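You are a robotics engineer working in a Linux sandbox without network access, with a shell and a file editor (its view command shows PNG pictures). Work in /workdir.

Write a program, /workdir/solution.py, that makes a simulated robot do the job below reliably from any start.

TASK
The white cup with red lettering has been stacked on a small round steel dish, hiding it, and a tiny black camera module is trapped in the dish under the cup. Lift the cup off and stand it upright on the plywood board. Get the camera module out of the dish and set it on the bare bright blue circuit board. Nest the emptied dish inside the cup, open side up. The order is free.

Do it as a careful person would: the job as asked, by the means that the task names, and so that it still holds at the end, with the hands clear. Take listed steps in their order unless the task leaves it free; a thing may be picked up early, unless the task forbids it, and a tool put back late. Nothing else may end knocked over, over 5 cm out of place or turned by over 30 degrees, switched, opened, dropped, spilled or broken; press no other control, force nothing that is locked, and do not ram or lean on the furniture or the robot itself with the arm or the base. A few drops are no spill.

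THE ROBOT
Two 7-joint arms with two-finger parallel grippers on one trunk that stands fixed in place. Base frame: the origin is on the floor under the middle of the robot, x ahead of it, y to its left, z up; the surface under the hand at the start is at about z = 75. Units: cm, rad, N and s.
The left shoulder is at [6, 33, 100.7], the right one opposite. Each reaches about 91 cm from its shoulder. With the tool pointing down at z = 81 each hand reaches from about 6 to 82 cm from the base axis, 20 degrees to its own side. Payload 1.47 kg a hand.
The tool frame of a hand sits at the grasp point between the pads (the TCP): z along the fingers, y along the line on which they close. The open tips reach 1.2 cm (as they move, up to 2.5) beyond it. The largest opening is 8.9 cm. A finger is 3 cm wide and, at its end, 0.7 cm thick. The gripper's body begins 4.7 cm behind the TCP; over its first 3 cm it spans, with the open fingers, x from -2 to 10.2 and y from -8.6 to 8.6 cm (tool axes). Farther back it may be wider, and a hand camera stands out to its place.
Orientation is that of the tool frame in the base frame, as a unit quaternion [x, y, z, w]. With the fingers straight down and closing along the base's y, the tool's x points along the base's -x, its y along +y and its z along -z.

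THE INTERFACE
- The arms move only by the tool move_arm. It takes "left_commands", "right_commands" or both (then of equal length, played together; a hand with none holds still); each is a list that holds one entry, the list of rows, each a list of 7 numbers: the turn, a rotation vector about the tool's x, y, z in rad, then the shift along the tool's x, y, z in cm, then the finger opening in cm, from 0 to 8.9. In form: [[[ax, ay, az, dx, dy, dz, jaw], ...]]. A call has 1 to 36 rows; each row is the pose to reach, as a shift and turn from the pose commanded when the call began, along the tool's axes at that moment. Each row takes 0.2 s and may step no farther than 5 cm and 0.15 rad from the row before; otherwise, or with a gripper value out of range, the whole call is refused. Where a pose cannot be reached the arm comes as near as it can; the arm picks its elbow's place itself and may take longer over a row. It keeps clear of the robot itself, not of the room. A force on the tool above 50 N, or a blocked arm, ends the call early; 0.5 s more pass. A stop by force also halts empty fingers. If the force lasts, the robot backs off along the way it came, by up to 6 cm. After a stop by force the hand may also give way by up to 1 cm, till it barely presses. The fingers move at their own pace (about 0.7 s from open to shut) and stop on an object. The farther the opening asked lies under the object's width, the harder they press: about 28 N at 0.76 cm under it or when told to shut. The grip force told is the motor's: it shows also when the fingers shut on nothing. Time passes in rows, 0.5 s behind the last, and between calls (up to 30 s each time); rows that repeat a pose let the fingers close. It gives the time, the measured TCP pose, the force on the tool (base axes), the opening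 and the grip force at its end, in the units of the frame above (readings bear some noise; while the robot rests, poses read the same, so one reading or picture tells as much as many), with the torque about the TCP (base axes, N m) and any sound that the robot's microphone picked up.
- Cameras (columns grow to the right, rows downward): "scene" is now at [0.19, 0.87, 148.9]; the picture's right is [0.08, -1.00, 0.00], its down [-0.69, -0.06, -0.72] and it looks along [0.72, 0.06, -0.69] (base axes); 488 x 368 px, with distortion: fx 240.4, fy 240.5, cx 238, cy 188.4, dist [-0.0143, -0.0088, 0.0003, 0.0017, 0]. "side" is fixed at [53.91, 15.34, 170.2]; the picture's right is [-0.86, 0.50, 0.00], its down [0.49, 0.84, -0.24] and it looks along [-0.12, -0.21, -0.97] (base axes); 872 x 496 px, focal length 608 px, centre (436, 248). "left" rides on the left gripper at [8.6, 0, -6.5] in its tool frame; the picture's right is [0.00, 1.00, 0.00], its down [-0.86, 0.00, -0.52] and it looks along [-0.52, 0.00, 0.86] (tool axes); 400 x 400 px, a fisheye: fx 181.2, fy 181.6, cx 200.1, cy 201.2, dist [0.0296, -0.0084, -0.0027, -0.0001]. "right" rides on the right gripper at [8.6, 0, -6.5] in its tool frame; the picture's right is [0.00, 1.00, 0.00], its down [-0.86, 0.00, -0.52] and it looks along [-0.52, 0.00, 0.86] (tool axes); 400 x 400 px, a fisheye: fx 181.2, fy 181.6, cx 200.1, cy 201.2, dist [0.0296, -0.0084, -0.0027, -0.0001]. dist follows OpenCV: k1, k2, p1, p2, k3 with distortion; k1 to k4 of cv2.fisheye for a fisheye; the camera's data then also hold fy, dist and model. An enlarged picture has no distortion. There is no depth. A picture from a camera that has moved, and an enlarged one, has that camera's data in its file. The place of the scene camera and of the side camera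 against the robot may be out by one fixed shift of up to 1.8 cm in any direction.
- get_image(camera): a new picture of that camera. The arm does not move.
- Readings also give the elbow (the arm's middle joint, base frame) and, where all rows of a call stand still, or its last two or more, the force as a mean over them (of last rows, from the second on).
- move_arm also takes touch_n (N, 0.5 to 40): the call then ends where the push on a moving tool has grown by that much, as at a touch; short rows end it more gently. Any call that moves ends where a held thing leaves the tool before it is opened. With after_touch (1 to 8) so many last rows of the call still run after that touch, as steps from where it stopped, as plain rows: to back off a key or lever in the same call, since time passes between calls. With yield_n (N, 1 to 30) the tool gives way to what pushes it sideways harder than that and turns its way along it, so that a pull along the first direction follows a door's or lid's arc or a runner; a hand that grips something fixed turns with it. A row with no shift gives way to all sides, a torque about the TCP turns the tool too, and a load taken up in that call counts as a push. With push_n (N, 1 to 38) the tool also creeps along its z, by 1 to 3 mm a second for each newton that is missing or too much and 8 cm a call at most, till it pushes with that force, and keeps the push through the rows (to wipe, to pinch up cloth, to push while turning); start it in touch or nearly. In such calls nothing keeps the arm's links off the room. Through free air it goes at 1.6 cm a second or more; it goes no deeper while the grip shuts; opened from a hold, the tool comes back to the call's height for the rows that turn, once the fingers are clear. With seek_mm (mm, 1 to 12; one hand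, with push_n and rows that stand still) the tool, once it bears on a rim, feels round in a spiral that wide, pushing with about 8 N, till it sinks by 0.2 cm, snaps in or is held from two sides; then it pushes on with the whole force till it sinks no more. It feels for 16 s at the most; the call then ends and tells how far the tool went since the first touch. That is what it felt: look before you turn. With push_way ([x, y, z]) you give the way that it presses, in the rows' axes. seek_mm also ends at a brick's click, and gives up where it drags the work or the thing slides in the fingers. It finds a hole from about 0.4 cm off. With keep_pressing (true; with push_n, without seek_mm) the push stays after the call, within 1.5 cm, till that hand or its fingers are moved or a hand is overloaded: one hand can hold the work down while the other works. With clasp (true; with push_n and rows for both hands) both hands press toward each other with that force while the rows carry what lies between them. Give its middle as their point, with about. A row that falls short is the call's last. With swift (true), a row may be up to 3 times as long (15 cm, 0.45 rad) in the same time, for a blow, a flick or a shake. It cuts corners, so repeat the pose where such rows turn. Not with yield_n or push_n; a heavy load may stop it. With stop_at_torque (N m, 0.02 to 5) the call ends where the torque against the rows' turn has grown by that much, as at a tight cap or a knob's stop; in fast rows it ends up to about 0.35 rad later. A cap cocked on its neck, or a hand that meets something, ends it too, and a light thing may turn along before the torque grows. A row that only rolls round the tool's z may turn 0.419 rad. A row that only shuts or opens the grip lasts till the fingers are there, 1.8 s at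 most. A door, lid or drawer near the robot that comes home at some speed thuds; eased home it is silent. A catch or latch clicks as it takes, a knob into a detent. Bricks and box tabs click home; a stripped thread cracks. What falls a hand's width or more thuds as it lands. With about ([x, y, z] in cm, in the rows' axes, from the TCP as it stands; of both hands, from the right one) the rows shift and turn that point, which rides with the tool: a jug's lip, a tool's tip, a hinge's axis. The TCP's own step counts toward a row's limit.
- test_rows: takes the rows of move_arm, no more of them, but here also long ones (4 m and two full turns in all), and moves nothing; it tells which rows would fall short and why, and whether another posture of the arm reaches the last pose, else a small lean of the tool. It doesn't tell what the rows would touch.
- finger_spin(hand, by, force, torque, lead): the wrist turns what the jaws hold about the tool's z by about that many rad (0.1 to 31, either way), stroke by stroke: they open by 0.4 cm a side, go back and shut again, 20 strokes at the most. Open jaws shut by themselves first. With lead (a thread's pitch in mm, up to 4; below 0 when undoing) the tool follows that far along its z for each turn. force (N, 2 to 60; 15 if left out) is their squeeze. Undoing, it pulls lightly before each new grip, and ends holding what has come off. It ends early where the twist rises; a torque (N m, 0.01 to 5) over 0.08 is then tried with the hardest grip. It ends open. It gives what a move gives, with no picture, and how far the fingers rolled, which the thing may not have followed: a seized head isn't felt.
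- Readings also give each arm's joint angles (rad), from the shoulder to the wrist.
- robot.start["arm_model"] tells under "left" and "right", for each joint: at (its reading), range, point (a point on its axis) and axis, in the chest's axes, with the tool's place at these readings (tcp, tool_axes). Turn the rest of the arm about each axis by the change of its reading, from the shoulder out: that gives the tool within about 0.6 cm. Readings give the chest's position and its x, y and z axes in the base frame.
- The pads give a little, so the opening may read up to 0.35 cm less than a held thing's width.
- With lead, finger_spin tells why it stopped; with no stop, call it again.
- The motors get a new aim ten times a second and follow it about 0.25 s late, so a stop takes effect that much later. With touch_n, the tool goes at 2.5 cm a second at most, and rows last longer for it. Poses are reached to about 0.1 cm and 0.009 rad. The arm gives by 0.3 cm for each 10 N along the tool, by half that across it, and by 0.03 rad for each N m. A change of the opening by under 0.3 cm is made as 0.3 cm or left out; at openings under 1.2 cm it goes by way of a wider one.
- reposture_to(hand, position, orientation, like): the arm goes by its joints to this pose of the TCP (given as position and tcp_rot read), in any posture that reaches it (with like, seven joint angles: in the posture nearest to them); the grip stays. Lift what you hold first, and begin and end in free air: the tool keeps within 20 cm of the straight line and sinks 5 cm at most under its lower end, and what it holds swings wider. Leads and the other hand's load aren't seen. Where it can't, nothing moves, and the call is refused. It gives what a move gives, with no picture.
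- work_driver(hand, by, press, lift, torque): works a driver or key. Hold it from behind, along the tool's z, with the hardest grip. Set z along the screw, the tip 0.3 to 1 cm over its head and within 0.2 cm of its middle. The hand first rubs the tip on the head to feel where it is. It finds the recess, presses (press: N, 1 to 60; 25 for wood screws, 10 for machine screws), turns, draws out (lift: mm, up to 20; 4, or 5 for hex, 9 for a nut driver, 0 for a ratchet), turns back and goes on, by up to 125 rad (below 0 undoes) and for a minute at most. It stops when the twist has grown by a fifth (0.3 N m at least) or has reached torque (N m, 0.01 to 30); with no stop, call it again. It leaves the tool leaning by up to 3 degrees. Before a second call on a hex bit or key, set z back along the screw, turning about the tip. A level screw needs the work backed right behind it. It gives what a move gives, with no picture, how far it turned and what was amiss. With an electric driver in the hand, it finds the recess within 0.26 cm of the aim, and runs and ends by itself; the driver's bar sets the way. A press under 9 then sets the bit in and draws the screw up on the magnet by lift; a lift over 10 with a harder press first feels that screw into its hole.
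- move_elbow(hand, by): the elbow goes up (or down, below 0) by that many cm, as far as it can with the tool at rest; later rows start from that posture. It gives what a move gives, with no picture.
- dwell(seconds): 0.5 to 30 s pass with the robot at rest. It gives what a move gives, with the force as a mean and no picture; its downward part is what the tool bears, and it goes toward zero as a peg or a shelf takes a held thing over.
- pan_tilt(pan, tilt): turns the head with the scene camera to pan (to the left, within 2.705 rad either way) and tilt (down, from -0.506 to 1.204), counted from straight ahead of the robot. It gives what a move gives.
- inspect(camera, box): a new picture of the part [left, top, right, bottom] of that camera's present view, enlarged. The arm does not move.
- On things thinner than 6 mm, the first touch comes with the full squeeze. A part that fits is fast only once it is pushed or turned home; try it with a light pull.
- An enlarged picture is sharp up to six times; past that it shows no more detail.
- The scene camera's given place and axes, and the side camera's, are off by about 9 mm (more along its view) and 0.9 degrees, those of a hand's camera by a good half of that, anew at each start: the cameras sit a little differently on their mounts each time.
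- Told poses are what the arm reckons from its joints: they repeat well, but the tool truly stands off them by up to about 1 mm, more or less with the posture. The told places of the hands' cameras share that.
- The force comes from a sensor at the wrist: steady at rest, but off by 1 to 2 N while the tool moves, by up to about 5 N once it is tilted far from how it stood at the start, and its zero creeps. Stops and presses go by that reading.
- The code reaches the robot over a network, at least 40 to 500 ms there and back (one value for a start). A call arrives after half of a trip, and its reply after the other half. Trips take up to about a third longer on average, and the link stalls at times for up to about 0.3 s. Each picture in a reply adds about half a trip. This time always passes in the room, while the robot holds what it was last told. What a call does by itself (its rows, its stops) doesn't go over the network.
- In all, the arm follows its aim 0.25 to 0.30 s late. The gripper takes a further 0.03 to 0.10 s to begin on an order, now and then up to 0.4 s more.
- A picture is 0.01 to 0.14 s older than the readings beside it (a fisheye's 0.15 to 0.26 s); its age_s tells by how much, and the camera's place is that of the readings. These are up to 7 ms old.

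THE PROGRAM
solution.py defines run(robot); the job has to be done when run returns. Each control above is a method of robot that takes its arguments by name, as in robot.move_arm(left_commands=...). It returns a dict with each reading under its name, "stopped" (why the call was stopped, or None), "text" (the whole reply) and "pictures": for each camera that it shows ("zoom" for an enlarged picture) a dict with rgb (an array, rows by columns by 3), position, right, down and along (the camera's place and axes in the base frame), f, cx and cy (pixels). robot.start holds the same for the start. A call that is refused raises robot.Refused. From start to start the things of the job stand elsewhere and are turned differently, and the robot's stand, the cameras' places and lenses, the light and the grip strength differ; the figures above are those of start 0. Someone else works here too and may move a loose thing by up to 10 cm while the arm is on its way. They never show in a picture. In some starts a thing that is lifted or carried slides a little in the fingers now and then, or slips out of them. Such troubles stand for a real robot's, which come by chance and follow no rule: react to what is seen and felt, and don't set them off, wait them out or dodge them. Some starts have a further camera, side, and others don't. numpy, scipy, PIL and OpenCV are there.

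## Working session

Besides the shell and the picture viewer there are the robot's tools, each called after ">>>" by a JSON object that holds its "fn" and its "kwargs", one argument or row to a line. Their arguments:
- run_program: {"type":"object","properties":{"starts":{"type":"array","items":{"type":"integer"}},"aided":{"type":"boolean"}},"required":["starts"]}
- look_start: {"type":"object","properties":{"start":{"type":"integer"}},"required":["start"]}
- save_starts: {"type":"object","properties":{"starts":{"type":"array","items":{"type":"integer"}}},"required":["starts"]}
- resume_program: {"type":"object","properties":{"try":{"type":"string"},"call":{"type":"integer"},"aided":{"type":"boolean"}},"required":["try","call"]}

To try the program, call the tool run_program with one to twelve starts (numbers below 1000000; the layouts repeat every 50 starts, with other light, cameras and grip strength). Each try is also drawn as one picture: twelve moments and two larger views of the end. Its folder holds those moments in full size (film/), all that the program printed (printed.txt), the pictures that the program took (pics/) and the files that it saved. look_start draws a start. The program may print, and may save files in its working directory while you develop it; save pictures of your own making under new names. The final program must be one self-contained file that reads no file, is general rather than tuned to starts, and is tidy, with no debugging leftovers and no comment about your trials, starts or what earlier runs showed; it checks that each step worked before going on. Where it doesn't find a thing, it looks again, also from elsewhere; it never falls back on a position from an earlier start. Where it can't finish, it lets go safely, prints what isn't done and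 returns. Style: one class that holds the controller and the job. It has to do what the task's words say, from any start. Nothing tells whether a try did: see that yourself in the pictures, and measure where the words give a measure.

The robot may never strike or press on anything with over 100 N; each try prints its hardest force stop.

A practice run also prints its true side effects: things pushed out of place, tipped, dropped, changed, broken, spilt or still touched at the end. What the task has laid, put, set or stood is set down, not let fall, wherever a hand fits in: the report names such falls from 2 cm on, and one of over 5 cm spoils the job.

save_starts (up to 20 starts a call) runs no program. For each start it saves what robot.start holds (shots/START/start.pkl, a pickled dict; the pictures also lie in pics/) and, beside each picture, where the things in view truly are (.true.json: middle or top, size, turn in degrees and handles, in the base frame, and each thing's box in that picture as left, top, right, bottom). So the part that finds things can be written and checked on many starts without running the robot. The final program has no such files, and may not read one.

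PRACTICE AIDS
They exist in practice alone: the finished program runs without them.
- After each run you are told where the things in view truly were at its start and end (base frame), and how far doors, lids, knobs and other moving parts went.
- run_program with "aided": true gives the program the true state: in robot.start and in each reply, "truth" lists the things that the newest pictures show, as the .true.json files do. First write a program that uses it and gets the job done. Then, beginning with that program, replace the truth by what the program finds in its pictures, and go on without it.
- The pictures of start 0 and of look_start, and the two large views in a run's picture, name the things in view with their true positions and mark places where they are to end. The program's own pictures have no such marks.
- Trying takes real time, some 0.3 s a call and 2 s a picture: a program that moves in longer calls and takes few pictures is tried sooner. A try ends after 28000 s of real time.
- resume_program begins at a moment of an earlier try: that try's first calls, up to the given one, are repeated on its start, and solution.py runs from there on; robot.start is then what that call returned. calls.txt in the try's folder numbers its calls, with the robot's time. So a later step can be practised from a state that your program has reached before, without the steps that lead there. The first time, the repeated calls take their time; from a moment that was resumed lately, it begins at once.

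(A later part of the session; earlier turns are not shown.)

View /workdir/view/m_side.png

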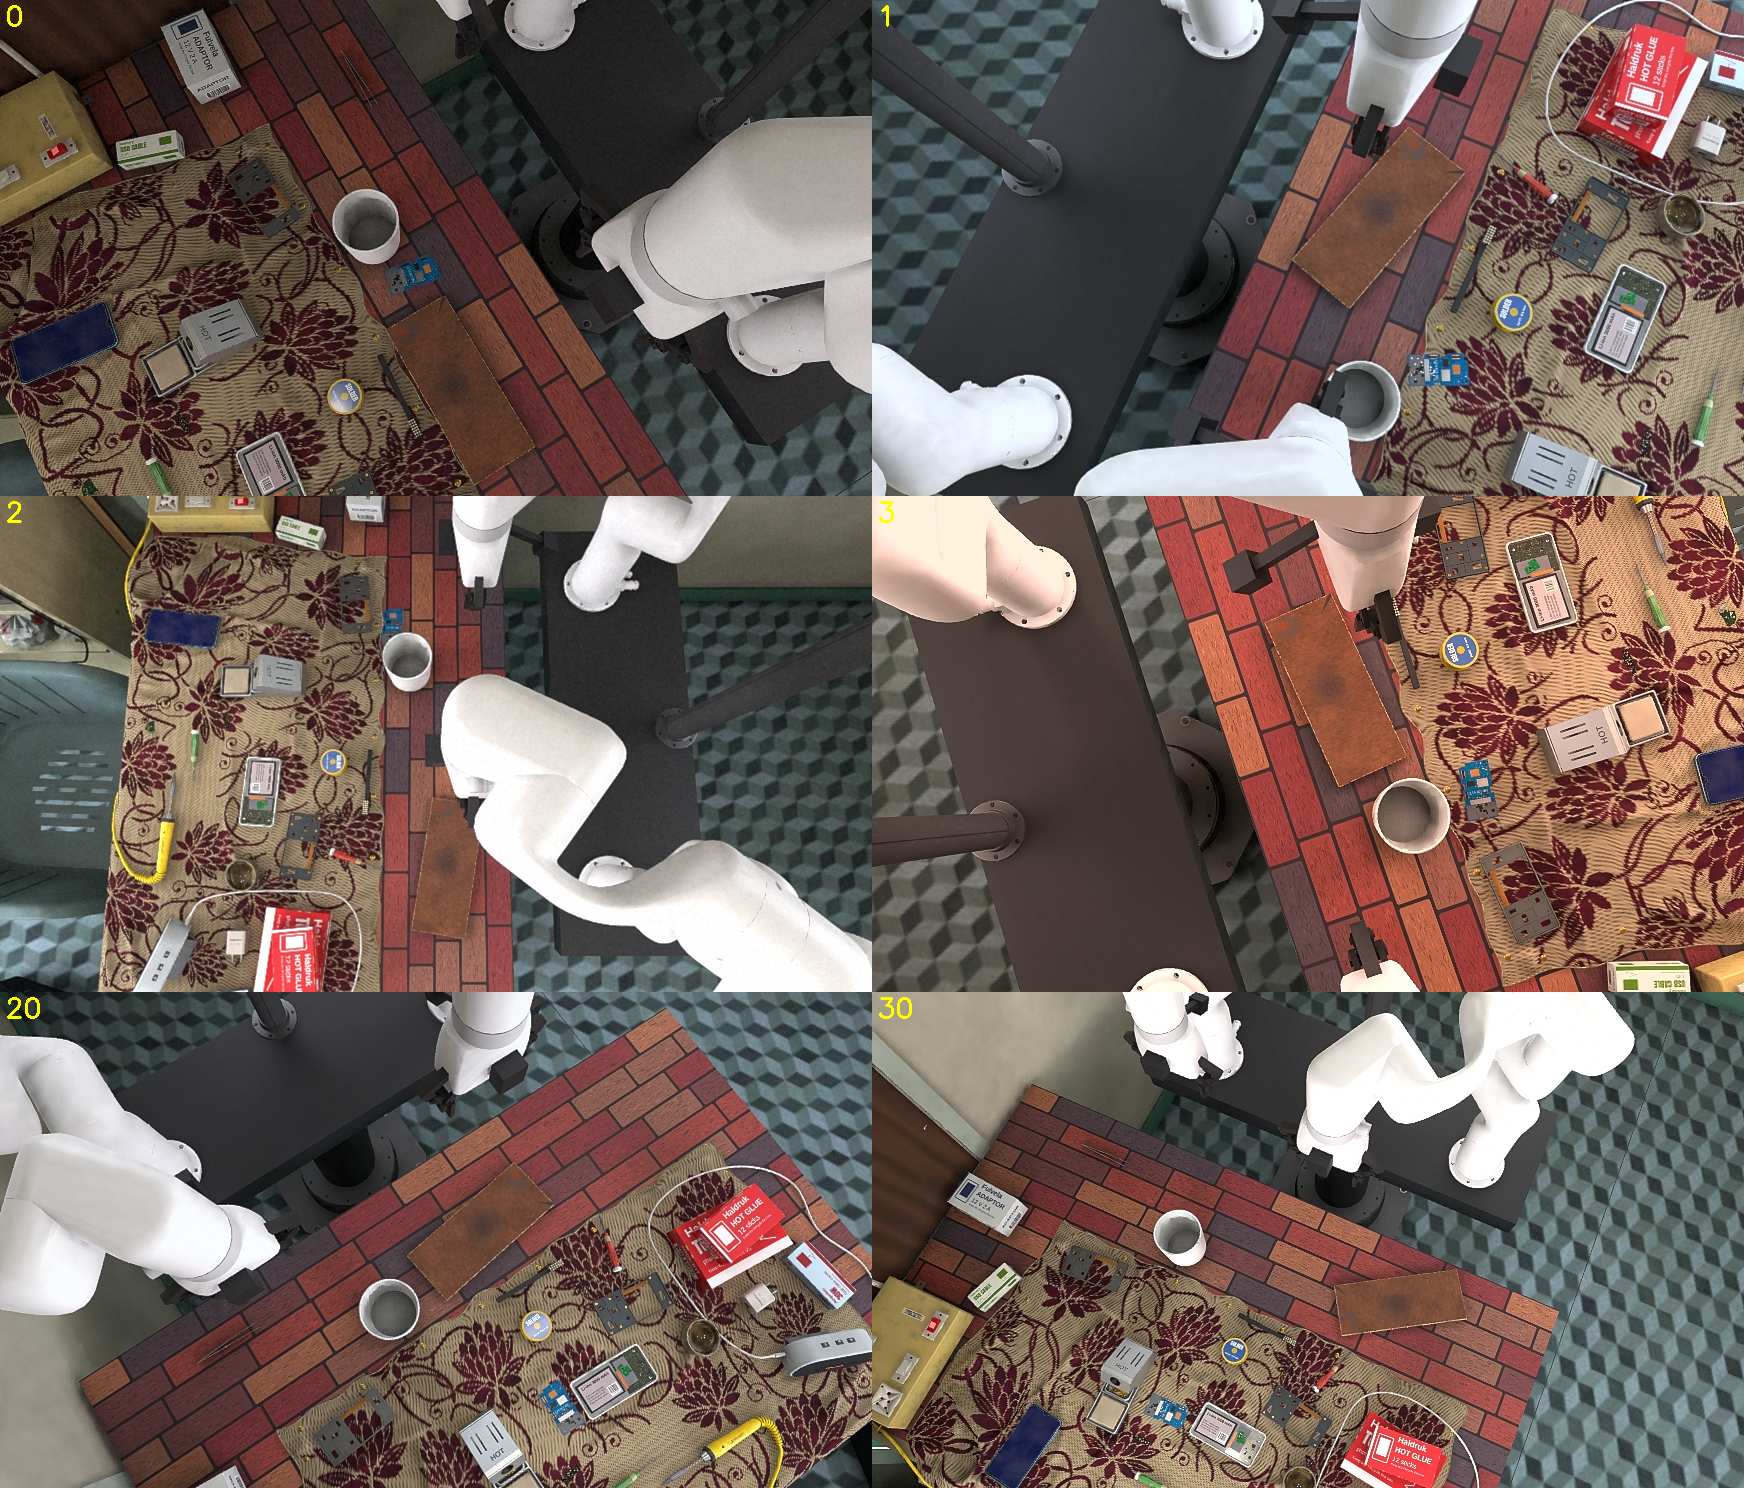

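View /workdir/view/m_scene.png

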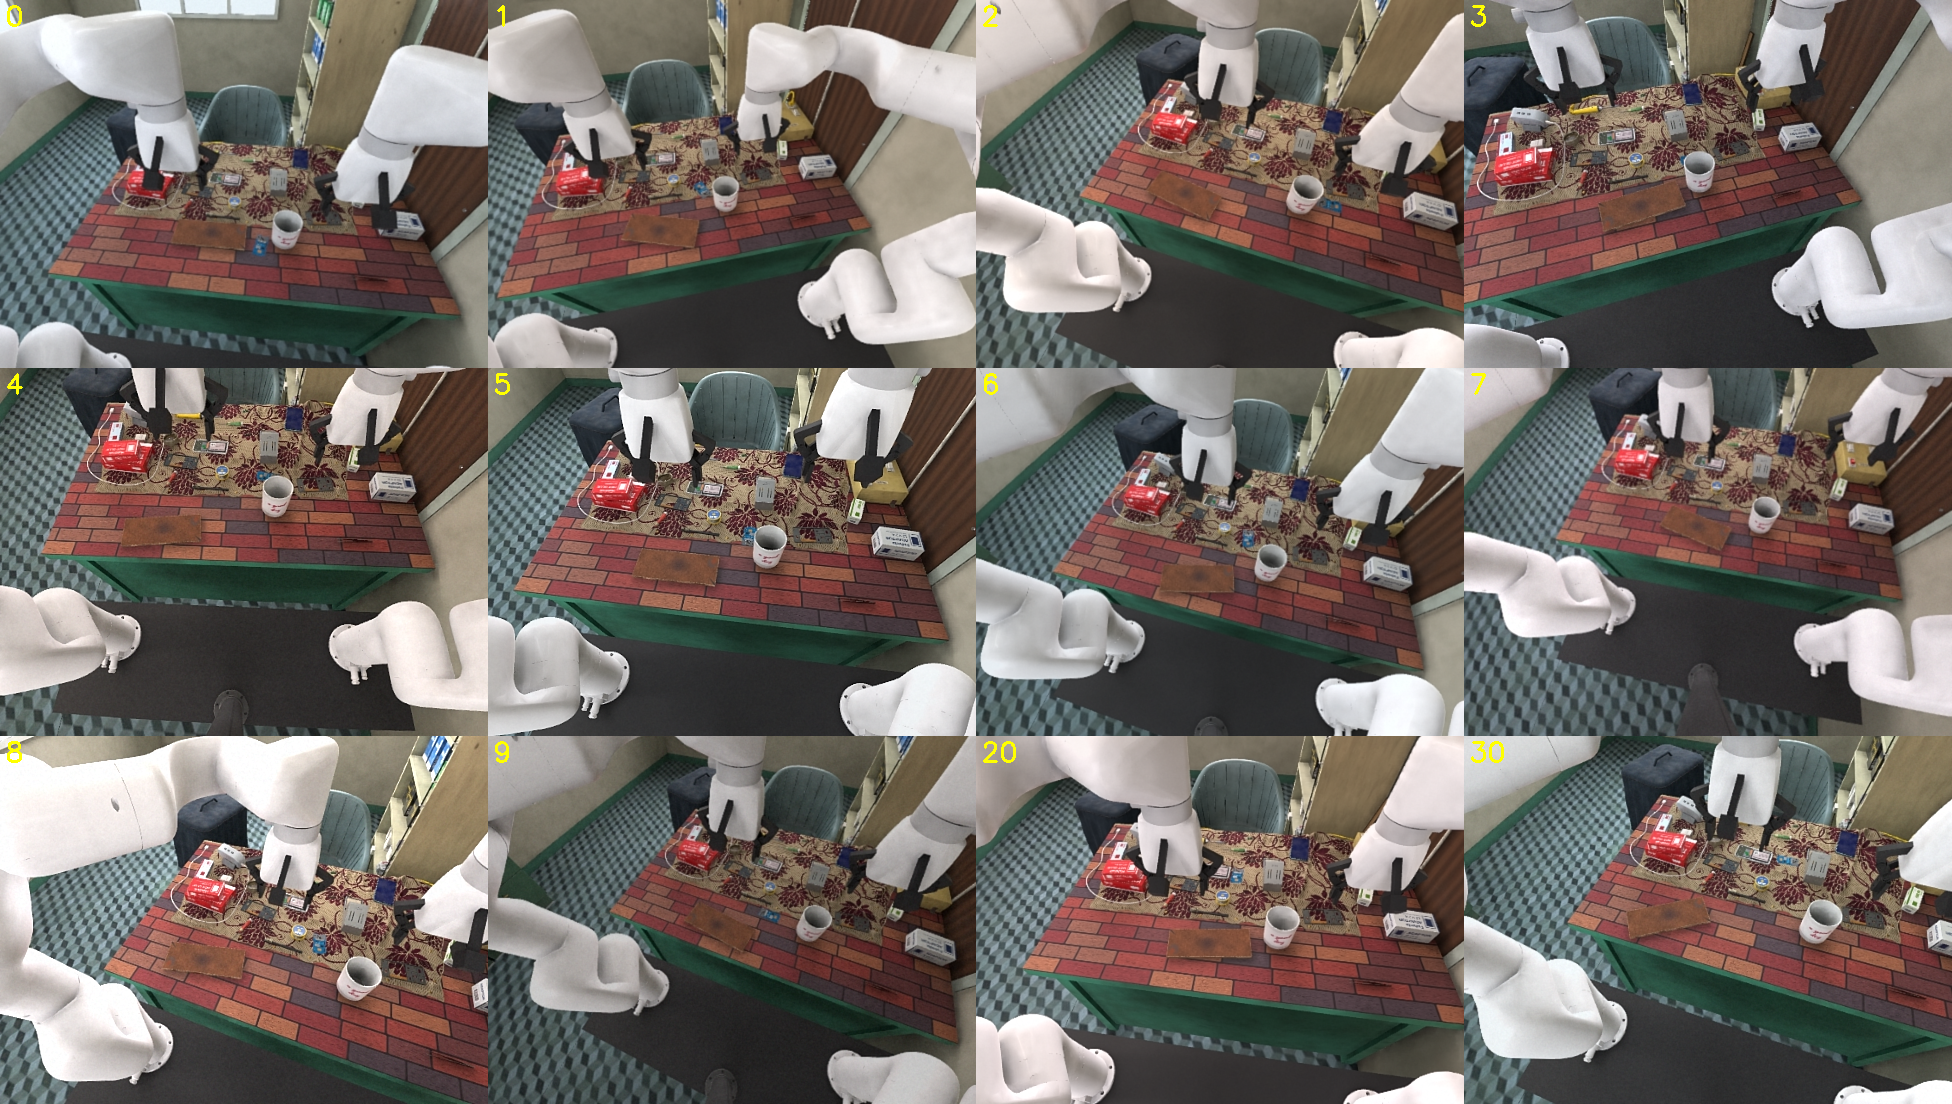

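```bash
cd /workdir; mkdir -p dev; cat > dev/base.py <<'E'
import numpy as np, cv2, pickle, json
from scipy.spatial.transform import Rotation as Rot
def down(yaw=0.0, pitch=0.0, roll=0.0):
    return Rot.from_euler('z',yaw)*Rot.from_quat([0,1,0,0])*Rot.from_euler('y',pitch)*Rot.from_euler('x',roll)
class B:
    def __init__(s,robot):
        s.r=robot; s.last=robot.start; s.n=0
        s.jaw={h:float(np.clip(s.last[h+'_opening'],0,8.9)) for h in('left','right')}
        s.truth={}
        s.note(s.last)
    def note(s,r):
        if 'left_position' in r or 'right_position' in r: s.last={**s.last,**r}
        t=r.get('truth')
        if t:
            th=t['things'] if isinstance(t,dict) and 'things' in t else t
            if isinstance(th,dict):
                th=[x for v in th.values() for x in (v['things'] if isinstance(v,dict) else v)]
            for x in th: s.truth[x['name']]=x
        return r
    def pose(s,h): return np.array(s.last[h+'_position'],float),Rot.from_quat(s.last[h+'_tcp_rot'])
    def rows(s,h,p,R,jaw,step=4.0,turn=0.13,hold=0):
        p0,R0=s.pose(h)
        if p is None: p=p0
        if R is None: R=R0
        d=R0.inv().apply(np.array(p,float)-p0); a=(R0.inv()*R).as_rotvec()
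        n=int(max(1,np.ceil(np.linalg.norm(d)/step),np.ceil(np.linalg.norm(a)/turn)))
        rows=[[*(a*k/n),*(d*k/n),jaw] for k in range(1,n+1)]
        return [[float(v) for v in r] for r in rows+[rows[-1]]*hold]
    def go(s,h,p=None,R=None,jaw=None,step=4.0,hold=0,**kw):
        if jaw is not None: s.jaw[h]=jaw
        while True:
            rows=s.rows(h,p,R,s.jaw[h],step,hold=hold)
            r=s.note(s.r.move_arm(**{h+'_commands':[rows[:36]]},**kw))
            if len(rows)<=36 or r['stopped']: break
        print(h,np.round(s.pose(h)[0],2),'F',r[h+'_ft_force'],'T',r[h+'_ft_torque'],'open',r[h+'_opening'],r[h+'_grip_force'],r['stopped'],'t',r['time_s'],list(r.get('pictures',{})))
        return r
    def grip(s,h,jaw):
        s.jaw[h]=jaw
        r=s.note(s.r.move_arm(**{h+'_commands':[[[0,0,0,0,0,0,jaw]]*2]}))
        print('grip',h,np.round(s.pose(h)[0],2),'F',r[h+'_ft_force'],'open',r[h+'_opening'],r[h+'_grip_force'],r['stopped'],'t',r['time_s'])
        return r
    def pic(s,cam,name=None):
        r=s.note(s.r.get_image(camera=cam)); p=r['pictures'][cam]
        s.keep(p,name); return p
    def zoom(s,cam,box,name=None):
        r=s.note(s.r.inspect(camera=cam,box=[int(b) for b in box])); p=r['pictures']['zoom']
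        s.keep(p,name); return p
    def keep(s,p,name):
        if name:
            cv2.imwrite(f'x_{name}.png',p['rgb'][:,:,::-1])
            pickle.dump(dict(pic=p,truth=dict(s.truth),last={k:v for k,v in s.last.items() if k not in('pictures','truth')}),open(f'x_{name}.pkl','wb'))
    def zoom_at(s,cam,P,half,name=None):
        p=s.pic(cam); u,v=project(p,np.array(P,float)[None])[0]
        H,W=p['rgb'].shape[:2]
        return s.zoom(cam,[max(0,u-half),max(0,v-half),min(W,u+half),min(H,v+half)],name)
def project(p,P):
    d=np.asarray(P,float)-p['position']; x=d@p['right']; y=d@p['down']; z=d@p['along']
    m=p.get('model'); fy=p.get('fy',p['f'])
    if m=='fisheye':
        r=np.hypot(x,y)+1e-12; t=np.arctan2(r,z); k=p['dist']; t2=t*t
        td=t*(1+t2*(k[0]+t2*(k[1]+t2*(k[2]+t2*k[3])))); a=x/r*td; b=y/r*td
    else:
        a=x/z;b=y/z
        if m=='radial':
            k1,k2,p1,p2,k3=p['dist']; r2=a*a+b*b; g=1+r2*(k1+r2*(k2+r2*k3))
            a,b=a*g+2*p1*a*b+p2*(r2+2*a*a), b*g+p1*(r2+2*b*b)+2*p2*a*b
    return np.stack([p['f']*a+p['cx'],fy*b+p['cy']],-1)
E
cat > dev/e1.py <<'E'
def run(robot):
    s=B(robot)
    print(json.dumps(robot.start.get('truth'))[:1500])
    c=np.array(s.truth['white tool cup']['centre'])
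    s.zoom_at('scene',c,40,'scene_cup')
    s.go('right',[c[0]-2,c[1],98],down())
    print(s.last['text'])
    s.pic('right','r_above')
    z=s.zoom('right',[100,100,300,300],'r_above_z')
    print({k:(v if k!='rgb' else v.shape) for k,v in z.items()})
    # wall pinch on the right side of the cup
    s.go('right',[c[0],c[1]-4.5,92],down(),jaw=3.5)
    s.pic('right','r_pre')
    s.go('right',[c[0],c[1]-4.5,85],down(),touch_n=4)
    s.grip('right',0)
    s.pic('right','r_grip')
    s.zoom_at('scene',c+[0,0,5],45,'scene_grip')
    s.go('right',[c[0],c[1]-4.5,91],down(),step=1.5,hold=3)
    s.zoom_at('scene',c+[0,0,3],40,'scene_lift')
    print(json.dumps(s.truth))
    b=np.array(s.truth['plywood work board']['centre'])
    s.go('left',[30,38,110],down())
    s.go('right',[b[0],b[1]-4.5,91],down(),step=3,hold=3)
    s.go('right',[b[0],b[1]-4.5,83],down(),touch_n=3)
    s.grip('right',3.5)
    s.go('right',[b[0],b[1]-4.5,95],down())
    s.go('right',[c[0],c[1],95],down())
    s.go('right',[c[0],c[1],82],down(),jaw=8.9)
    s.pic('right','r_dish')
    s.zoom('right',[130,130,270,270],'r_dish_z')
    s.zoom_at('side',[c[0],c[1],76],50,'side_dish')
    s.zoom_at('scene',[c[0],c[1],76],30,'scene_dish')
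    print(json.dumps(s.truth))
E
cat dev/base.py dev/e1.py > solution.py
```

```text
(no output)
```

>>> {"fn": "run_program", "kwargs": {
  "starts": [0],
  "aided": true
}}

```text
start 0: the program ran to its end; ended at 31 s after 28 calls; force stops 0; side effects: none; picture: runs/004_start0/film.png
truly, at the start (base frame, cm): white tool cup middle [51.8, -12.0, 81.7], turned 90.0 degrees; plywood work board middle [52.0, 15.0, 75.4], turned 90.0 degrees; blue main board middle [49.3, -4.0, 75.1], turned -101.0 degrees; steel tweezers middle [39.7, -39.0, 75.4], turned 90.0 degrees; tweezers leg middle [40.3, -40.0, 75.4], turned to -0.0 degrees (shut 0.0, open 5.0)
truly, at the end (base frame, cm): white tool cup middle [52.0, 14.7, 81.2], turned 91.0 degrees; plywood work board middle [52.0, 15.0, 75.4], turned 90.0 degrees; camera module middle [51.8, -12.0, 75.8], turned 90.0 degrees; blue main board middle [49.3, -4.0, 75.1], turned -101.0 degrees; steel parts dish middle [51.8, -12.0, 75.7], turned 90.0 degrees; pale phone mid-frame middle [64.0, -28.0, 75.3], turned 95.0 degrees; solder reel middle [69.0, 7.5, 76.3], turned 90.0 degrees; black board brush middle [60.5, 11.5, 75.8], turned 87.0 degrees; iron stand middle [83.3, -10.3, 79.2], turned 90.0 degrees; tweezers leg middle [40.3, -40.0, 75.4], turned to -0.0 degrees (shut 0.0, open 5.0); steel tweezers middle [39.7, -39.0, 75.4], turned 90.0 degrees; tip sponge middle [88.9, -10.3, 76.0]; phone battery middle [82.6, 10.6, 75.4], turned 88.0 degrees; black antenna board middle [90.9, -1.9, 75.1], turned 93.0 degrees; red screwdriver middle [62.5, 27.5, 75.6], turned 160.0 degrees; small white cable box middle [76.5, -44.5, 76.5], turned 162.0 degrees
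truly, parts that move: tweezers leg turns from 0 (shut) to 5 (open) degrees: -0 at the start, -0 to -0 on the way, -0 at the end
 "centre": [83.3, -10.3, 79.2], "size": [6.8, 17.8, 8.5], "yaw": 90.0, "tilt": 0, "foot_top_z": [75.0, 83.5]}, "tip sponge": {"name": "tip sponge", "centre": [88.9, -10.3, 76.0], "corners": [[86.4, -7.7, 76.0], [86.4, -12.8, 75.9], [91.4, -12.8, 75.9], [91.4, -7.7, 76.0]], "top_z": 76.5}, "brass wool": {"name": "brass wool", "centre": [83.9, -10.3, 76.4], "size": [4.6, 2.6, 2.0], "yaw": 90.0, "tilt": 0, "foot_top_z": [75.4, 77.4]}, "small white cable box": {"name": "small white cable box", "centre": [76.5, -44.5, 76.5], "size": [10.0, 4.0, 3.0], "yaw": 162.0, "tilt": 0, "foot_top_z": [75.0, 78.0]}, "white adaptor box": {"name": "white adaptor box", "centre": [61.5, -55.0, 78.0], "size": [13.0, 7.5, 6.0], "yaw": 86.0, "tilt": 0, "foot_top_z": [75.0, 81.0]}, "phone battery": {"name": "phone battery", "centre": [82.6, 10.6, 75.4], "size": [7.2, 5.2, 0.4], "yaw": 88.0, "tilt": 0, "foot_top_z": [75.2, 75.6]}, "black antenna board": {"name": "black antenna board", "centre": [90.9, -1.9, 75.1], "size": [3.8, 1.3, 0.1], "yaw": 93.0, "tilt": 0, "foot_top_z": [75.0, 75.1]}, "opened white phone": {"name": "opened white phone", "centre": [82.8, 13.4, 75.3], "size": [14.2, 7.2, 0.7], "yaw": 86.0, "tilt": 0, "foot_top_z": [75.0, 75.7]}, "steel parts dish": {"name": "steel parts dish", "centre": [51.8, -12.0, 75.7], "size": [6.6, 6.4, 1.4], "yaw": 90.0, "tilt": 0, "foot_top_z": [75.0, 76.4]}, "camera module": {"name": "camera module", "centre": [51.8, -12.0, 75.8], "size": [1.2, 1.2, 0.8], "yaw": 90.0, "tilt": 0, "foot_top_z": [75.4, 76.1]}, "red screwdriver": {"name": "red screwdriver", "centre": [62.5, 27.5, 75.6], "size": [11.2, 1.6, 1.6], "yaw": 160.0, "tilt":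 9, "foot_top_z": [74.5, 76.7]}, "dark phone mid-frame": {"name": "dark phone mid-frame", "centre": [74.0, 24.5, 75.3], "size": [13.2, 6.6, 0.6], "yaw": 82.0, "tilt": 0, "foot_top_z": [75.0, 75.5]}, "small green sensor board": {"name": "small green sensor board", "centre": [82.2, 16.2, 75.7], "size": [1.6, 2.2, 0.1], "yaw": 100.0, "tilt": 0, "foot_top_z": [75.6, 75.7]}, "flux tin": {"name": "flux tin", "centre": [85.1, 30.2, 76.7], "size": [6.3, 6.3, 2.1], "yaw": 90.0, "tilt": 9, "foot_top_z": [74.9, 78.4]}, "red glue box": {"name": "red glue box", "centre": [72.5, 46.0, 81.0], "size": [13.0, 7.5, 3.6], "yaw": 95.0, "tilt": 0, "foot_top_z": [79.2, 82.8]}, "red tool kit box": {"name": "red tool kit box", "centre": [74.0, 45.2, 77.1], "size": [17.0, 12.0, 4.2], "yaw": 84.0, "tilt": 0, "foot_top_z": [75.0, 79.2]}}
```

```bash
cd /workdir; ls runs/004_start0 runs/004_start0/*/; cut -c1-400 runs/004_start0/printed.txt; cat runs/004_start0/calls.txt | cut -c1-200
```

```text
runs/004_start0:
calls.txt
film
film.png
pics
printed.txt
solution.py
x_r_above.pkl
x_r_above.png
x_r_above_z.pkl
x_r_above_z.png
x_r_dish.pkl
x_r_dish.png
x_r_dish_z.pkl
x_r_dish_z.png
x_r_grip.pkl
x_r_grip.png
x_r_pre.pkl
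x_r_pre.png
x_scene_cup.pkl
x_scene_cup.png
x_scene_dish.pkl
x_scene_dish.png
x_scene_grip.pkl
x_scene_grip.png
x_scene_lift.pkl
x_scene_lift.png
x_side_dish.pkl
x_side_dish.png

runs/004_start0/film/:
00_0s.png
01_0s.png
02_8s.png
03_8s.png
04_10s.png
05_13s.png
06_18s.png
07_25s.png
08_30s.png
09_30s.png
10_30s.png
11_31s.png

runs/004_start0/pics/:
000_left.json
000_left.png
000_right.json
000_right.png
000_scene.json
000_scene.png
000_side.json
000_side.png
001_scene.json
001_scene.png
002_zoom.json
002_zoom.png
004_right.json
004_right.png
005_zoom.json
005_zoom.png
007_right.json
007_right.png
011_right.json
011_right.png
012_scene.json
012_scene.png
013_zoom.json
013_zoom.png
015_scene.json
015_scene.png
016_zoom.json
016_zoom.png
026_right.json
026_right.png
027_zoom.json
027_zoom.png
028_side.json
028_side.png
029_zoom.json
029_zoom.png
031_scene.json
031_scene.png
032_zoom.json
032_zoom.png
[{"name": "white tool cup", "centre": [51.8, -12.0, 81.7], "size": [9.6, 9.4, 10.5], "yaw": 90.0, "tilt": 0, "foot_top_z": [76.4, 86.9]}, {"name": "plywood work board", "centre": [52.0, 15.0, 75.4], "size": [26.6, 10.8, 0.9], "yaw": 90.0, "tilt": 0, "foot_top_z": [75.0, 75.9]}, {"name": "blue main board", "centre": [49.3, -4.0, 75.1], "size": [4.4, 8.4, 0.3], "yaw": -101.0, "tilt": 0, "foot_top_z"
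right [ 49.83 -12.07  97.97] F [0.0, 0.1, 0.1] T [-0.01, 0.01, 0.0] open 8.89 0.0 None t 2.4 []
time_s: 2.4
left_position: [36.03, 15.31, 116.8]
left_tcp_rot: [0.0, 1.0, 0.0, 0.0]
left_ft_force: [0.2, 0.0, -0.2]
left_ft_torque: [0.01, 0.02, -0.01]
left_opening: 8.89
left_grip_force: 0.1
left_joint angles: [1.101, -0.422, -0.403, 1.829, -0.164, 1.702, -2.433]
left_elbow: [4.42, 40.7, 129.4]
right_position: [49.83, -12.07, 97.97]
right_tcp_rot: [0.0, 1.0, -0.001, -0.001]
right_ft_force: [0.0, 0.1, 0.1]
right_ft_torque: [-0.01, 0.01, 0.0]
right_opening: 8.89
right_grip_force: 0.0
right_joint angles: [1.215, 0.066, -0.789, 1.948, 0.051, 1.15, -2.735]
right_elbow: [11.49, -29.01, 129.7]
right joints allow a turn about the tool's z of: [6.283, -0.349]
chest position: [0.0, 0.01, 100.72]
chest axes: [[1.0, 0.0001, 0.0], [-0.0001, 1.0, 0.0], [0.0, 0.0, 1.0]]
head pan, tilt: [0.084, 0.768]
{'position': array([ 41.26, -12.1 , 104.45]), 'right': array([-1.3e-03,  1.0e+00,  1.0e-04]), 'down': array([0.8562, 0.0011, 0.5167]), 'along': array([ 5.167e-01,  7.000e-04, -8.562e-01]), 'f': 291.2, 'cx': 200.0, 'cy': 202.8, 'age_s': 0.243, 'rgb': (400, 400, 3)}
right [ 51.79 -16.42  92.04] F [0.0, 0.0, 0.0] T [0.0, 0.0, 0.0] open 3.48 0.1 None t 4.4 []
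right [ 51.77 -16.51  85.  ] F [0.2, -0.2, 0.1] T [0.03, 0.02, 0.0] open 3.48 0.2 None t 8.1 []
grip right [ 51.79 -16.45  85.13] F [0.1, 0.7, 2.8] open 0.65 28.3 None t 10.0
right [ 51.83 -16.43  90.87] F [0.2, 0.0, -1.1] T [-0.04, 0.03, 0.0] open 0.65 27.7 None t 12.7 []
{"white tool cup": {"name": "white tool cup", "centre": [51.8, -12.2, 87.3], "size": [9.6, 9.4, 10.5], "yaw": 90.0, "tilt": 3, "foot_top_z": [81.7, 92.8]}, "plywood work board": {"name": "plywood work board", "centre": [52.0, 15.0, 75.4], "size": [26.6, 10.8, 0.9], "yaw": 90.0, "tilt": 0, "foot_top_z": [75.0, 75.9]}, "blue main board": {"name": "blue main board", "centre": [49.3, -4.0, 75.1], "siz
left [ 29.98  37.98 109.97] F [0.2, -0.3, -0.1] T [0.04, 0.04, 0.0] open 8.89 0.0 None t 15.2 []
right [51.96 10.48 90.89] F [-0.1, -0.3, -0.6] T [0.01, -0.01, 0.0] open 0.65 27.9 None t 18.3 []
right [51.96 10.45 84.9 ] F [0.1, 0.0, -0.2] T [0.01, 0.02, 0.0] open 0.65 27.6 stopped in row 2 (right hand): the force on the tool changed by as much as was asked; the commanded pose now lies on the row's line, as far along as the tool got t 21.7 []
grip right [51.99 10.53 84.89] F [0.1, -0.1, 0.2] open 3.48 0.1 None t 23.0
right [51.99 10.5  94.89] F [-0.1, -0.2, 0.2] T [0.02, -0.01, 0.0] open 3.48 0.1 None t 25.0 []
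right [ 51.72 -12.13  95.03] F [0.2, 0.0, 0.1] T [-0.02, 0.02, -0.01] open 3.48 0.1 None t 27.1 []
right [ 51.69 -11.88  82.07] F [0.2, 0.1, 0.3] T [-0.01, 0.03, 0.0] open 8.84 0.1 None t 29.3 []
{"white tool cup": {"name": "white tool cup", "centre": [52.0, 14.7, 81.2], "size": [9.6, 9.4, 10.5], "yaw": 91.0, "tilt": 0, "foot_top_z": [75.9, 86.4]}, "plywood work board": {"name": "plywood work board", "centre": [52.0, 15.0, 75.4], "size": [26.6, 10.8, 0.9], "yaw": 90.0, "tilt": 0, "foot_top_z": [75.0, 75.9]}, "blue main board": {"name": "blue main board", "centre": [49.3, -4.0, 75.1], "size
1 0.1 s get_image
2 0.3 s inspect
3 2.4 s move_arm
4 2.5 s get_image
5 2.7 s inspect
6 4.4 s move_arm
7 4.5 s get_image
8 8.1 s move_arm
9 10.0 s move_arm
10 10.2 s get_image
11 10.4 s get_image
12 10.6 s inspect
13 12.7 s move_arm
14 12.9 s get_image
15 13.1 s inspect
16 15.2 s move_arm
17 18.3 s move_arm
18 21.7 s move_arm
19 23.0 s move_arm
20 25.0 s move_arm
21 27.1 s move_arm
22 29.3 s move_arm
23 29.4 s get_image
24 29.6 s inspect
25 29.9 s get_image
26 30.1 s inspect
27 30.3 s get_image
28 30.5 s inspect
```

View /workdir/runs/004_start0/film.png

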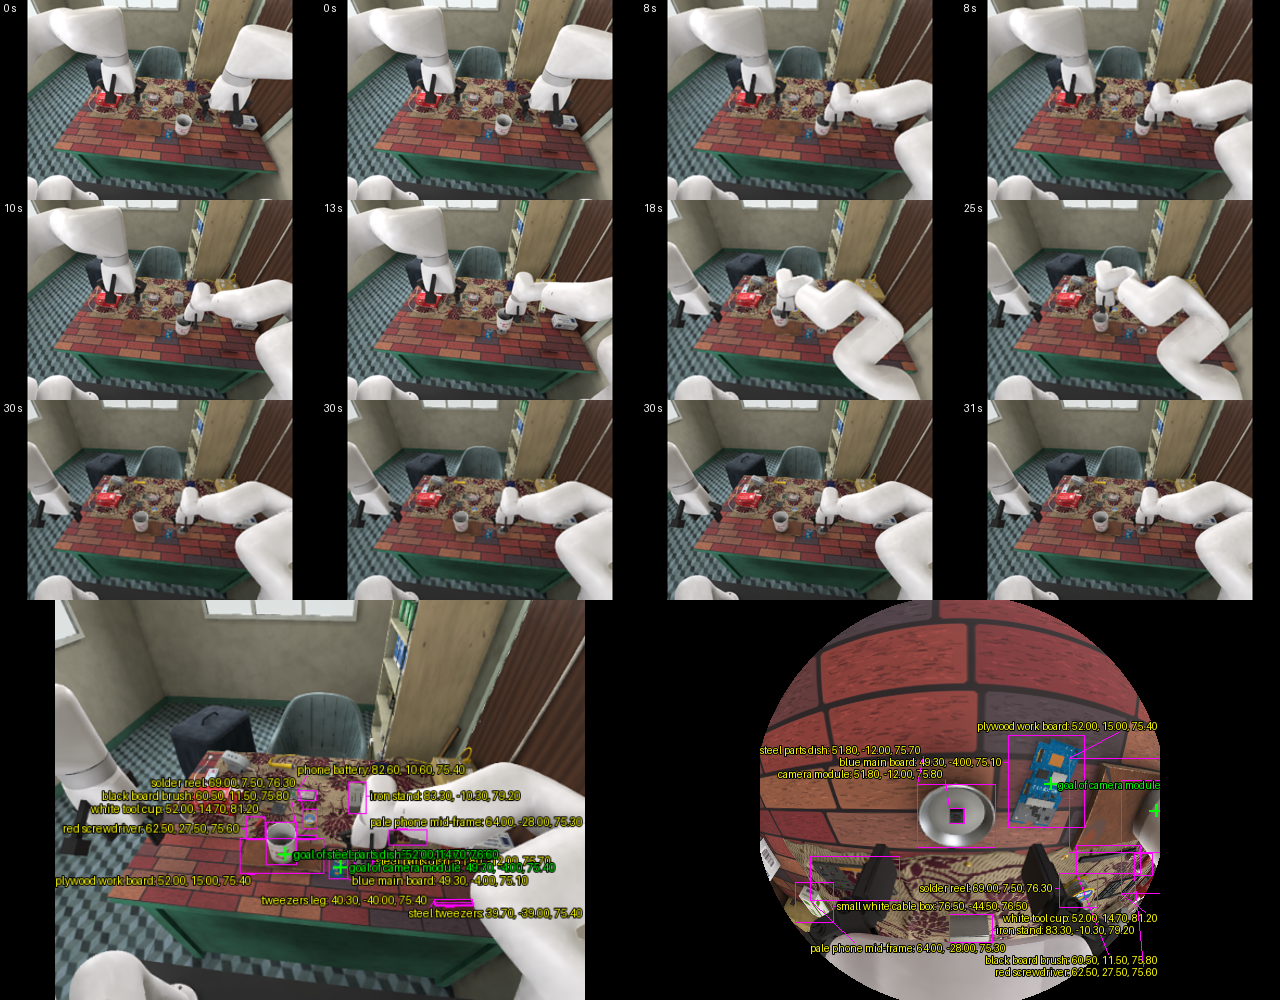

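```bash
cd /workdir; cat > mo.py <<'E'
import sys,cv2,numpy as np
out,n,S=sys.argv[1],int(sys.argv[2]),int(sys.argv[3])
ims=[]
for f in sys.argv[4:]:
    im=cv2.imread(f)
    if im is None: print('missing',f); continue
    k=S/max(im.shape[:2]); im=cv2.resize(im,None,fx=k,fy=k,interpolation=cv2.INTER_CUBIC if k>1 else cv2.INTER_AREA)
    cv2.putText(im,'/'.join(f.split('/')[-2:])[-34:],(3,14),0,0.45,(0,255,255),1); ims.append(im)
H=max(i.shape[0] for i in ims);W=max(i.shape[1] for i in ims)
ims=[cv2.copyMakeBorder(i,0,H-i.shape[0],0,W-i.shape[1],0) for i in ims]
while len(ims)%n: ims.append(ims[0]*0)
cv2.imwrite('view/'+out+'.png',np.vstack([np.hstack(ims[i:i+n]) for i in range(0,len(ims),n)]))
E
python3 mo.py a 4 480 runs/004_start0/x_*.png
```

```text
(no output)
```

View /workdir/view/a.png

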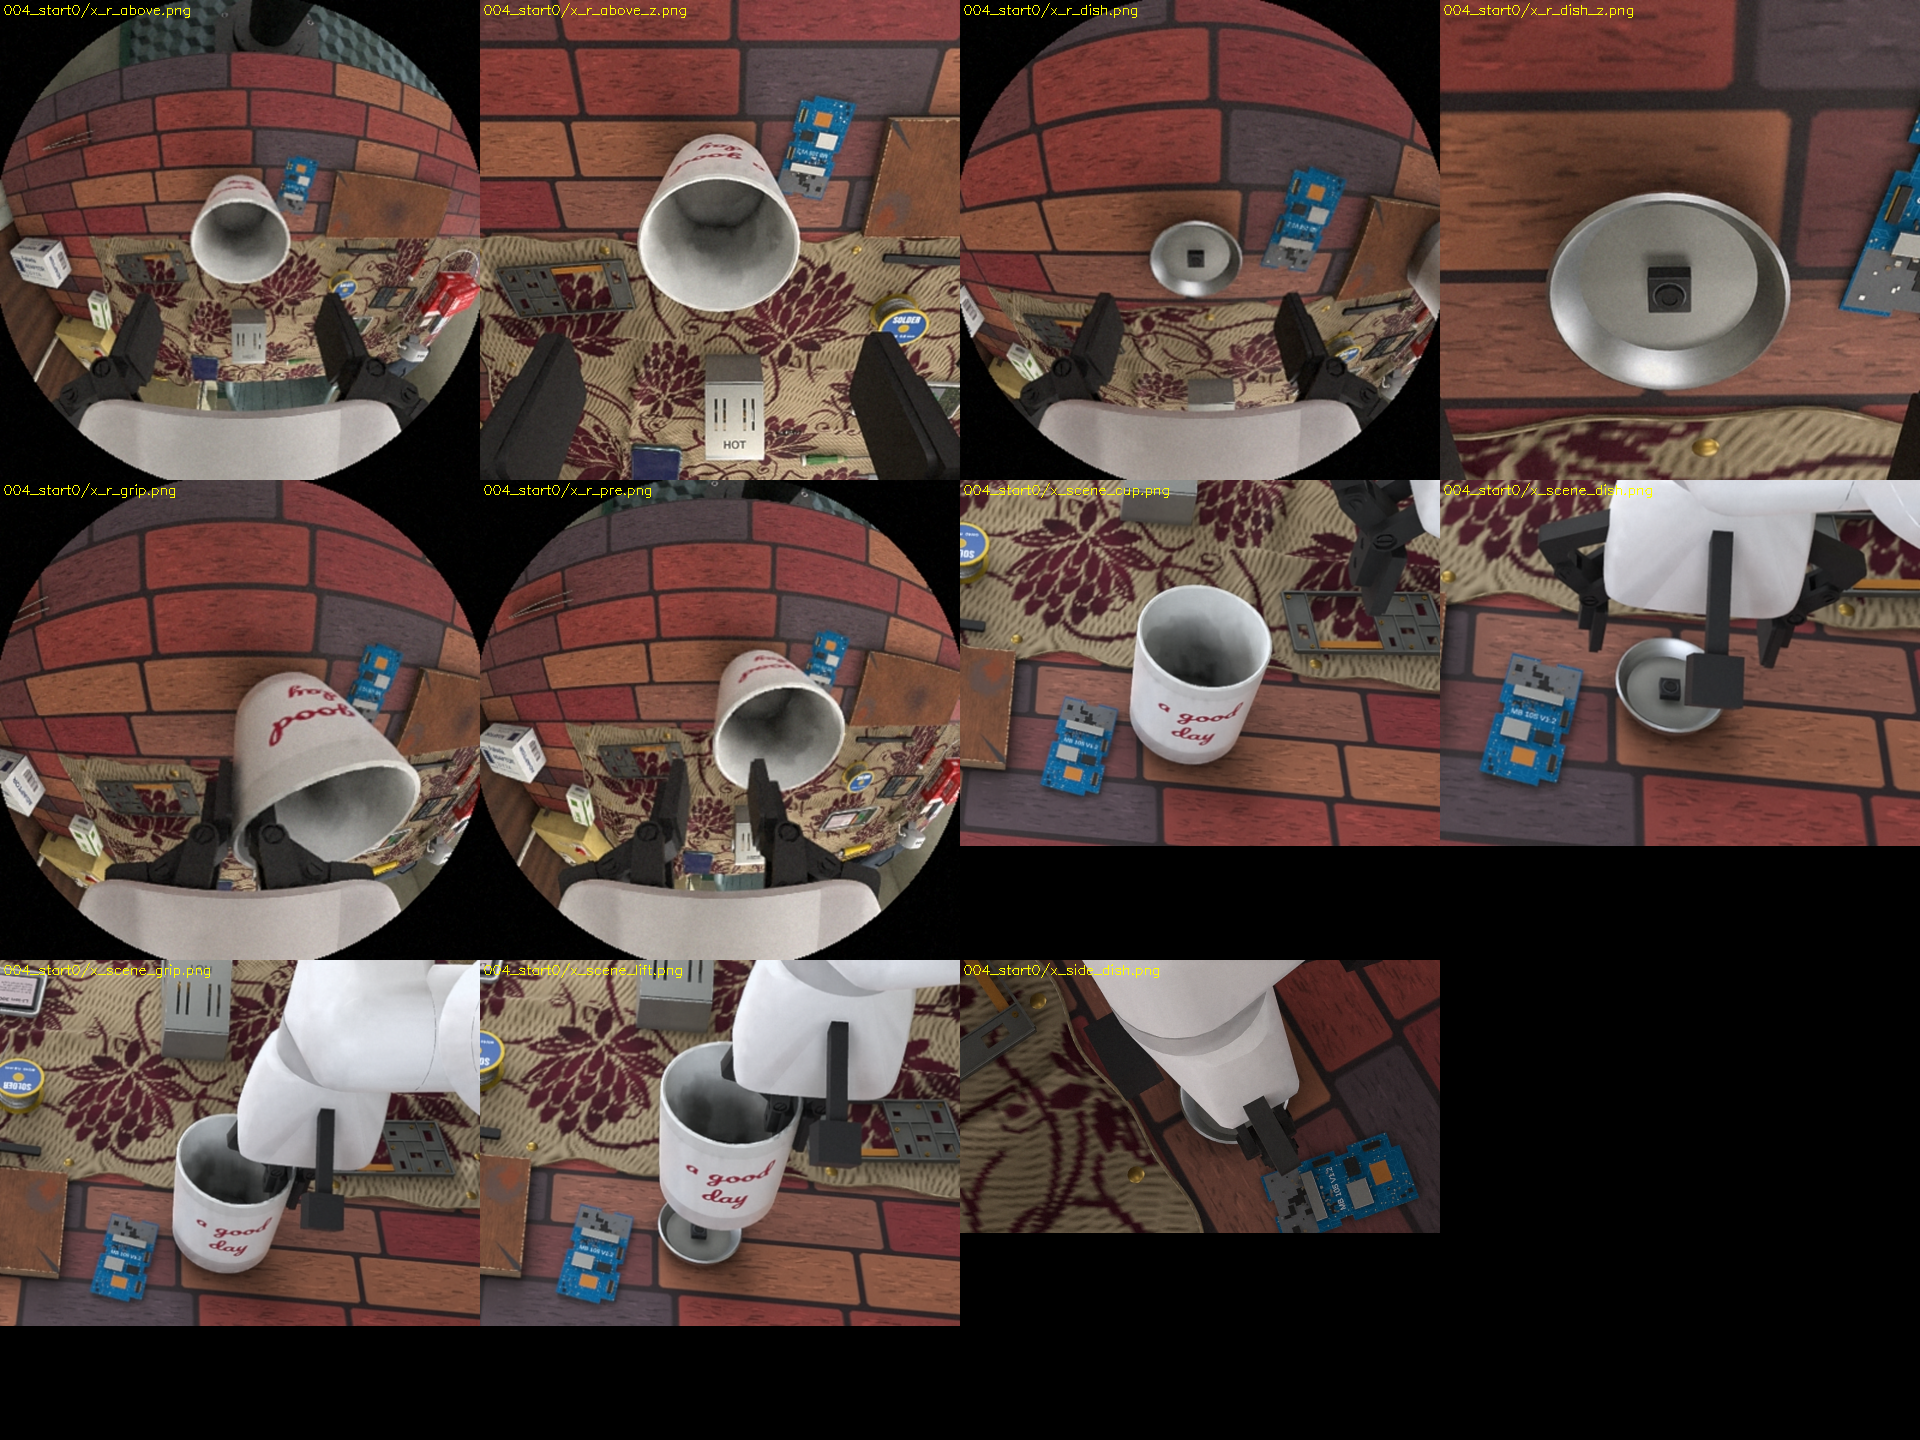

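```bash
cd /workdir; cat > dev/e2.py <<'E'
def run(robot):
    s=B(robot)
    s.go('right',[51.8,-12,100],down())
    # right gripper upright, left camera looks at it from the side
    s.go('right',[45,-8,100],down(-np.pi/2),jaw=0)
    s.go('left',[45,30,100],down(-np.pi/2))
    R=down(-np.pi/2)*Rot.from_euler('y',-np.radians(59))
    print(R.as_matrix().round(2))
    s.go('right',[45,-8,100],down(-np.pi*1.5))
    s.go('left',[45,18,96],R)
    for j in (0,1.5,3,6.5):
        s.grip('right',j)
        s.zoom_at('left',[45,-8,103],45,f'prof{j}')
    s.grip('right',0)
    s.go('right',[45,-8,100],down(-np.pi))
    s.zoom_at('left',[45,-8,103],45,f'profside')
E
cat dev/base.py dev/e2.py > solution.py
```

```text
(no output)
```

>>> {"fn": "resume_program", "kwargs": {
  "try": "004_start0",
  "call": 22,
  "aided": true
}}

```text
start 0: the program ran to its end; ended at 56 s after 21 calls; force stops 0; side effects: none; picture: runs/005_start0/film.png
truly, at the start (base frame, cm): white tool cup middle [51.8, -12.0, 81.7], turned 90.0 degrees; plywood work board middle [52.0, 15.0, 75.4], turned 90.0 degrees; blue main board middle [49.3, -4.0, 75.1], turned -101.0 degrees; steel tweezers middle [39.7, -39.0, 75.4], turned 90.0 degrees; tweezers leg middle [40.3, -40.0, 75.4], turned to -0.0 degrees (shut 0.0, open 5.0)
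truly, at the end (base frame, cm): white tool cup middle [52.0, 14.7, 81.2], turned 91.0 degrees; plywood work board middle [52.0, 15.0, 75.4], turned 90.0 degrees; camera module middle [51.8, -12.0, 75.8], turned 90.0 degrees; blue main board middle [49.3, -4.0, 75.1], turned -101.0 degrees; steel parts dish middle [51.8, -12.0, 75.7], turned 90.0 degrees; red screwdriver middle [62.5, 27.5, 75.6], turned 160.0 degrees; black board brush middle [60.5, 11.5, 75.8], turned 87.0 degrees; solder reel middle [69.0, 7.5, 76.3], turned 90.0 degrees; pale phone mid-frame middle [64.0, -28.0, 75.3], turned 95.0 degrees; red glue box middle [72.5, 46.0, 81.0], turned 95.0 degrees; tweezers leg middle [40.3, -40.0, 75.4], turned to -0.0 degrees (shut 0.0, open 5.0); steel tweezers middle [39.7, -39.0, 75.4], turned 90.0 degrees; dark phone mid-frame middle [74.0, 24.5, 75.3], turned 82.0 degrees; red tool kit box middle [74.0, 45.2, 77.1], turned 84.0 degrees; iron stand middle [83.3, -10.3, 79.2], turned 90.0 degrees
truly, parts that move: tweezers leg turns from 0 (shut) to 5 (open) degrees: -0 at the start, -0 to -0 on the way, -0 at the end
right [ 51.81 -11.91 100.01] F [-0.1, 0.0, 0.2] T [0.01, -0.02, 0.0] open 8.84 0.2 None t 31.0 []
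right [ 45.04  -7.99 100.02] F [0.5, -0.4, 0.0] T [0.05, 0.07, 0.0] open 0.0 20.7 None t 34.2 []
left [ 42.05  31.53 101.96] F [0.1, -0.1, 0.0] T [0.03, 0.02, -0.01] open 8.89 0.0 None t 37.3 []
[[-0.    1.    0.  ]
 [ 0.52  0.   -0.86]
 [-0.86  0.   -0.52]]
right [ 45.03  -8.   100.02] F [0.0, -0.3, 0.4] T [0.04, 0.0, 0.0] open 0.0 19.9 None t 43.0 []
left [ 42.03  31.58 101.98] F [0.2, -0.1, -0.1] T [0.02, 0.03, -0.01] open 8.89 0.0 None t 43.8 []
grip right [ 45.03  -8.   100.01] F [-0.1, -0.3, 0.3] open 0.0 20.3 None t 44.9
grip right [ 45.03  -8.   100.01] F [0.0, -0.5, 0.3] open 1.48 0.0 None t 46.8
grip right [ 45.03  -8.   100.01] F [-0.1, -0.3, 0.2] open 2.99 0.0 None t 48.5
grip right [ 45.03  -8.   100.01] F [-0.1, -0.3, 0.2] open 6.47 0.0 None t 50.1
grip right [ 45.03  -8.   100.01] F [-0.1, -0.3, 0.1] open 0.0 22.5 None t 52.0
right [ 44.99  -7.98 100.02] F [0.0, -0.4, -0.1] T [0.06, 0.01, 0.0] open 0.0 22.8 None t 55.4 []
```

```bash
cd /workdir; cat > dev/e2.py <<'E'
def run(robot):
    s=B(robot)
    s.go('right',[51.8,-12,100],down())
    s.go('right',[50,-3,122],down(-np.pi/2),jaw=0)
    s.go('right',[50,-3,122],down(-np.pi))
    for j in (0,1.5,3,6.5):
        s.grip('right',j)
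        s.zoom_at('scene',[50,-3,125],36,f'prof{j}')
    s.grip('right',0)
    s.go('right',[50,-3,122],down(-np.pi/2))
    s.zoom_at('scene',[50,0,125],45,f'profside')
    s.go('right',[50,-3,100],down(0))
    # how deep do shut fingers go into the cup
    s.go('right',[52,14.7,92],down(0))
    s.go('right',[52,14.7,76],down(0),touch_n=2.5)
    s.pic('right','deep')
    print(s.truth['white tool cup'])
    s.go('right',[52,14.7,92],down(0))
    s.go('right',[52,12.9,92],down(0))
    s.go('right',[52,12.9,76],down(0),touch_n=2.5)
    s.pic('right','deep2')
    print(s.truth['white tool cup'])
    s.go('right',[52,12.9,92],down(0))
    s.go('right',[44,-20,92],down(0))
    for j in (0,1.5,2.4):
        s.go('right',[44,-20,80],down(0),jaw=j)
        s.go('right',[44,-20,74],down(0),touch_n=2,step=0.3)
E
cat dev/base.py dev/e2.py > solution.py
```

```text
(no output)
```

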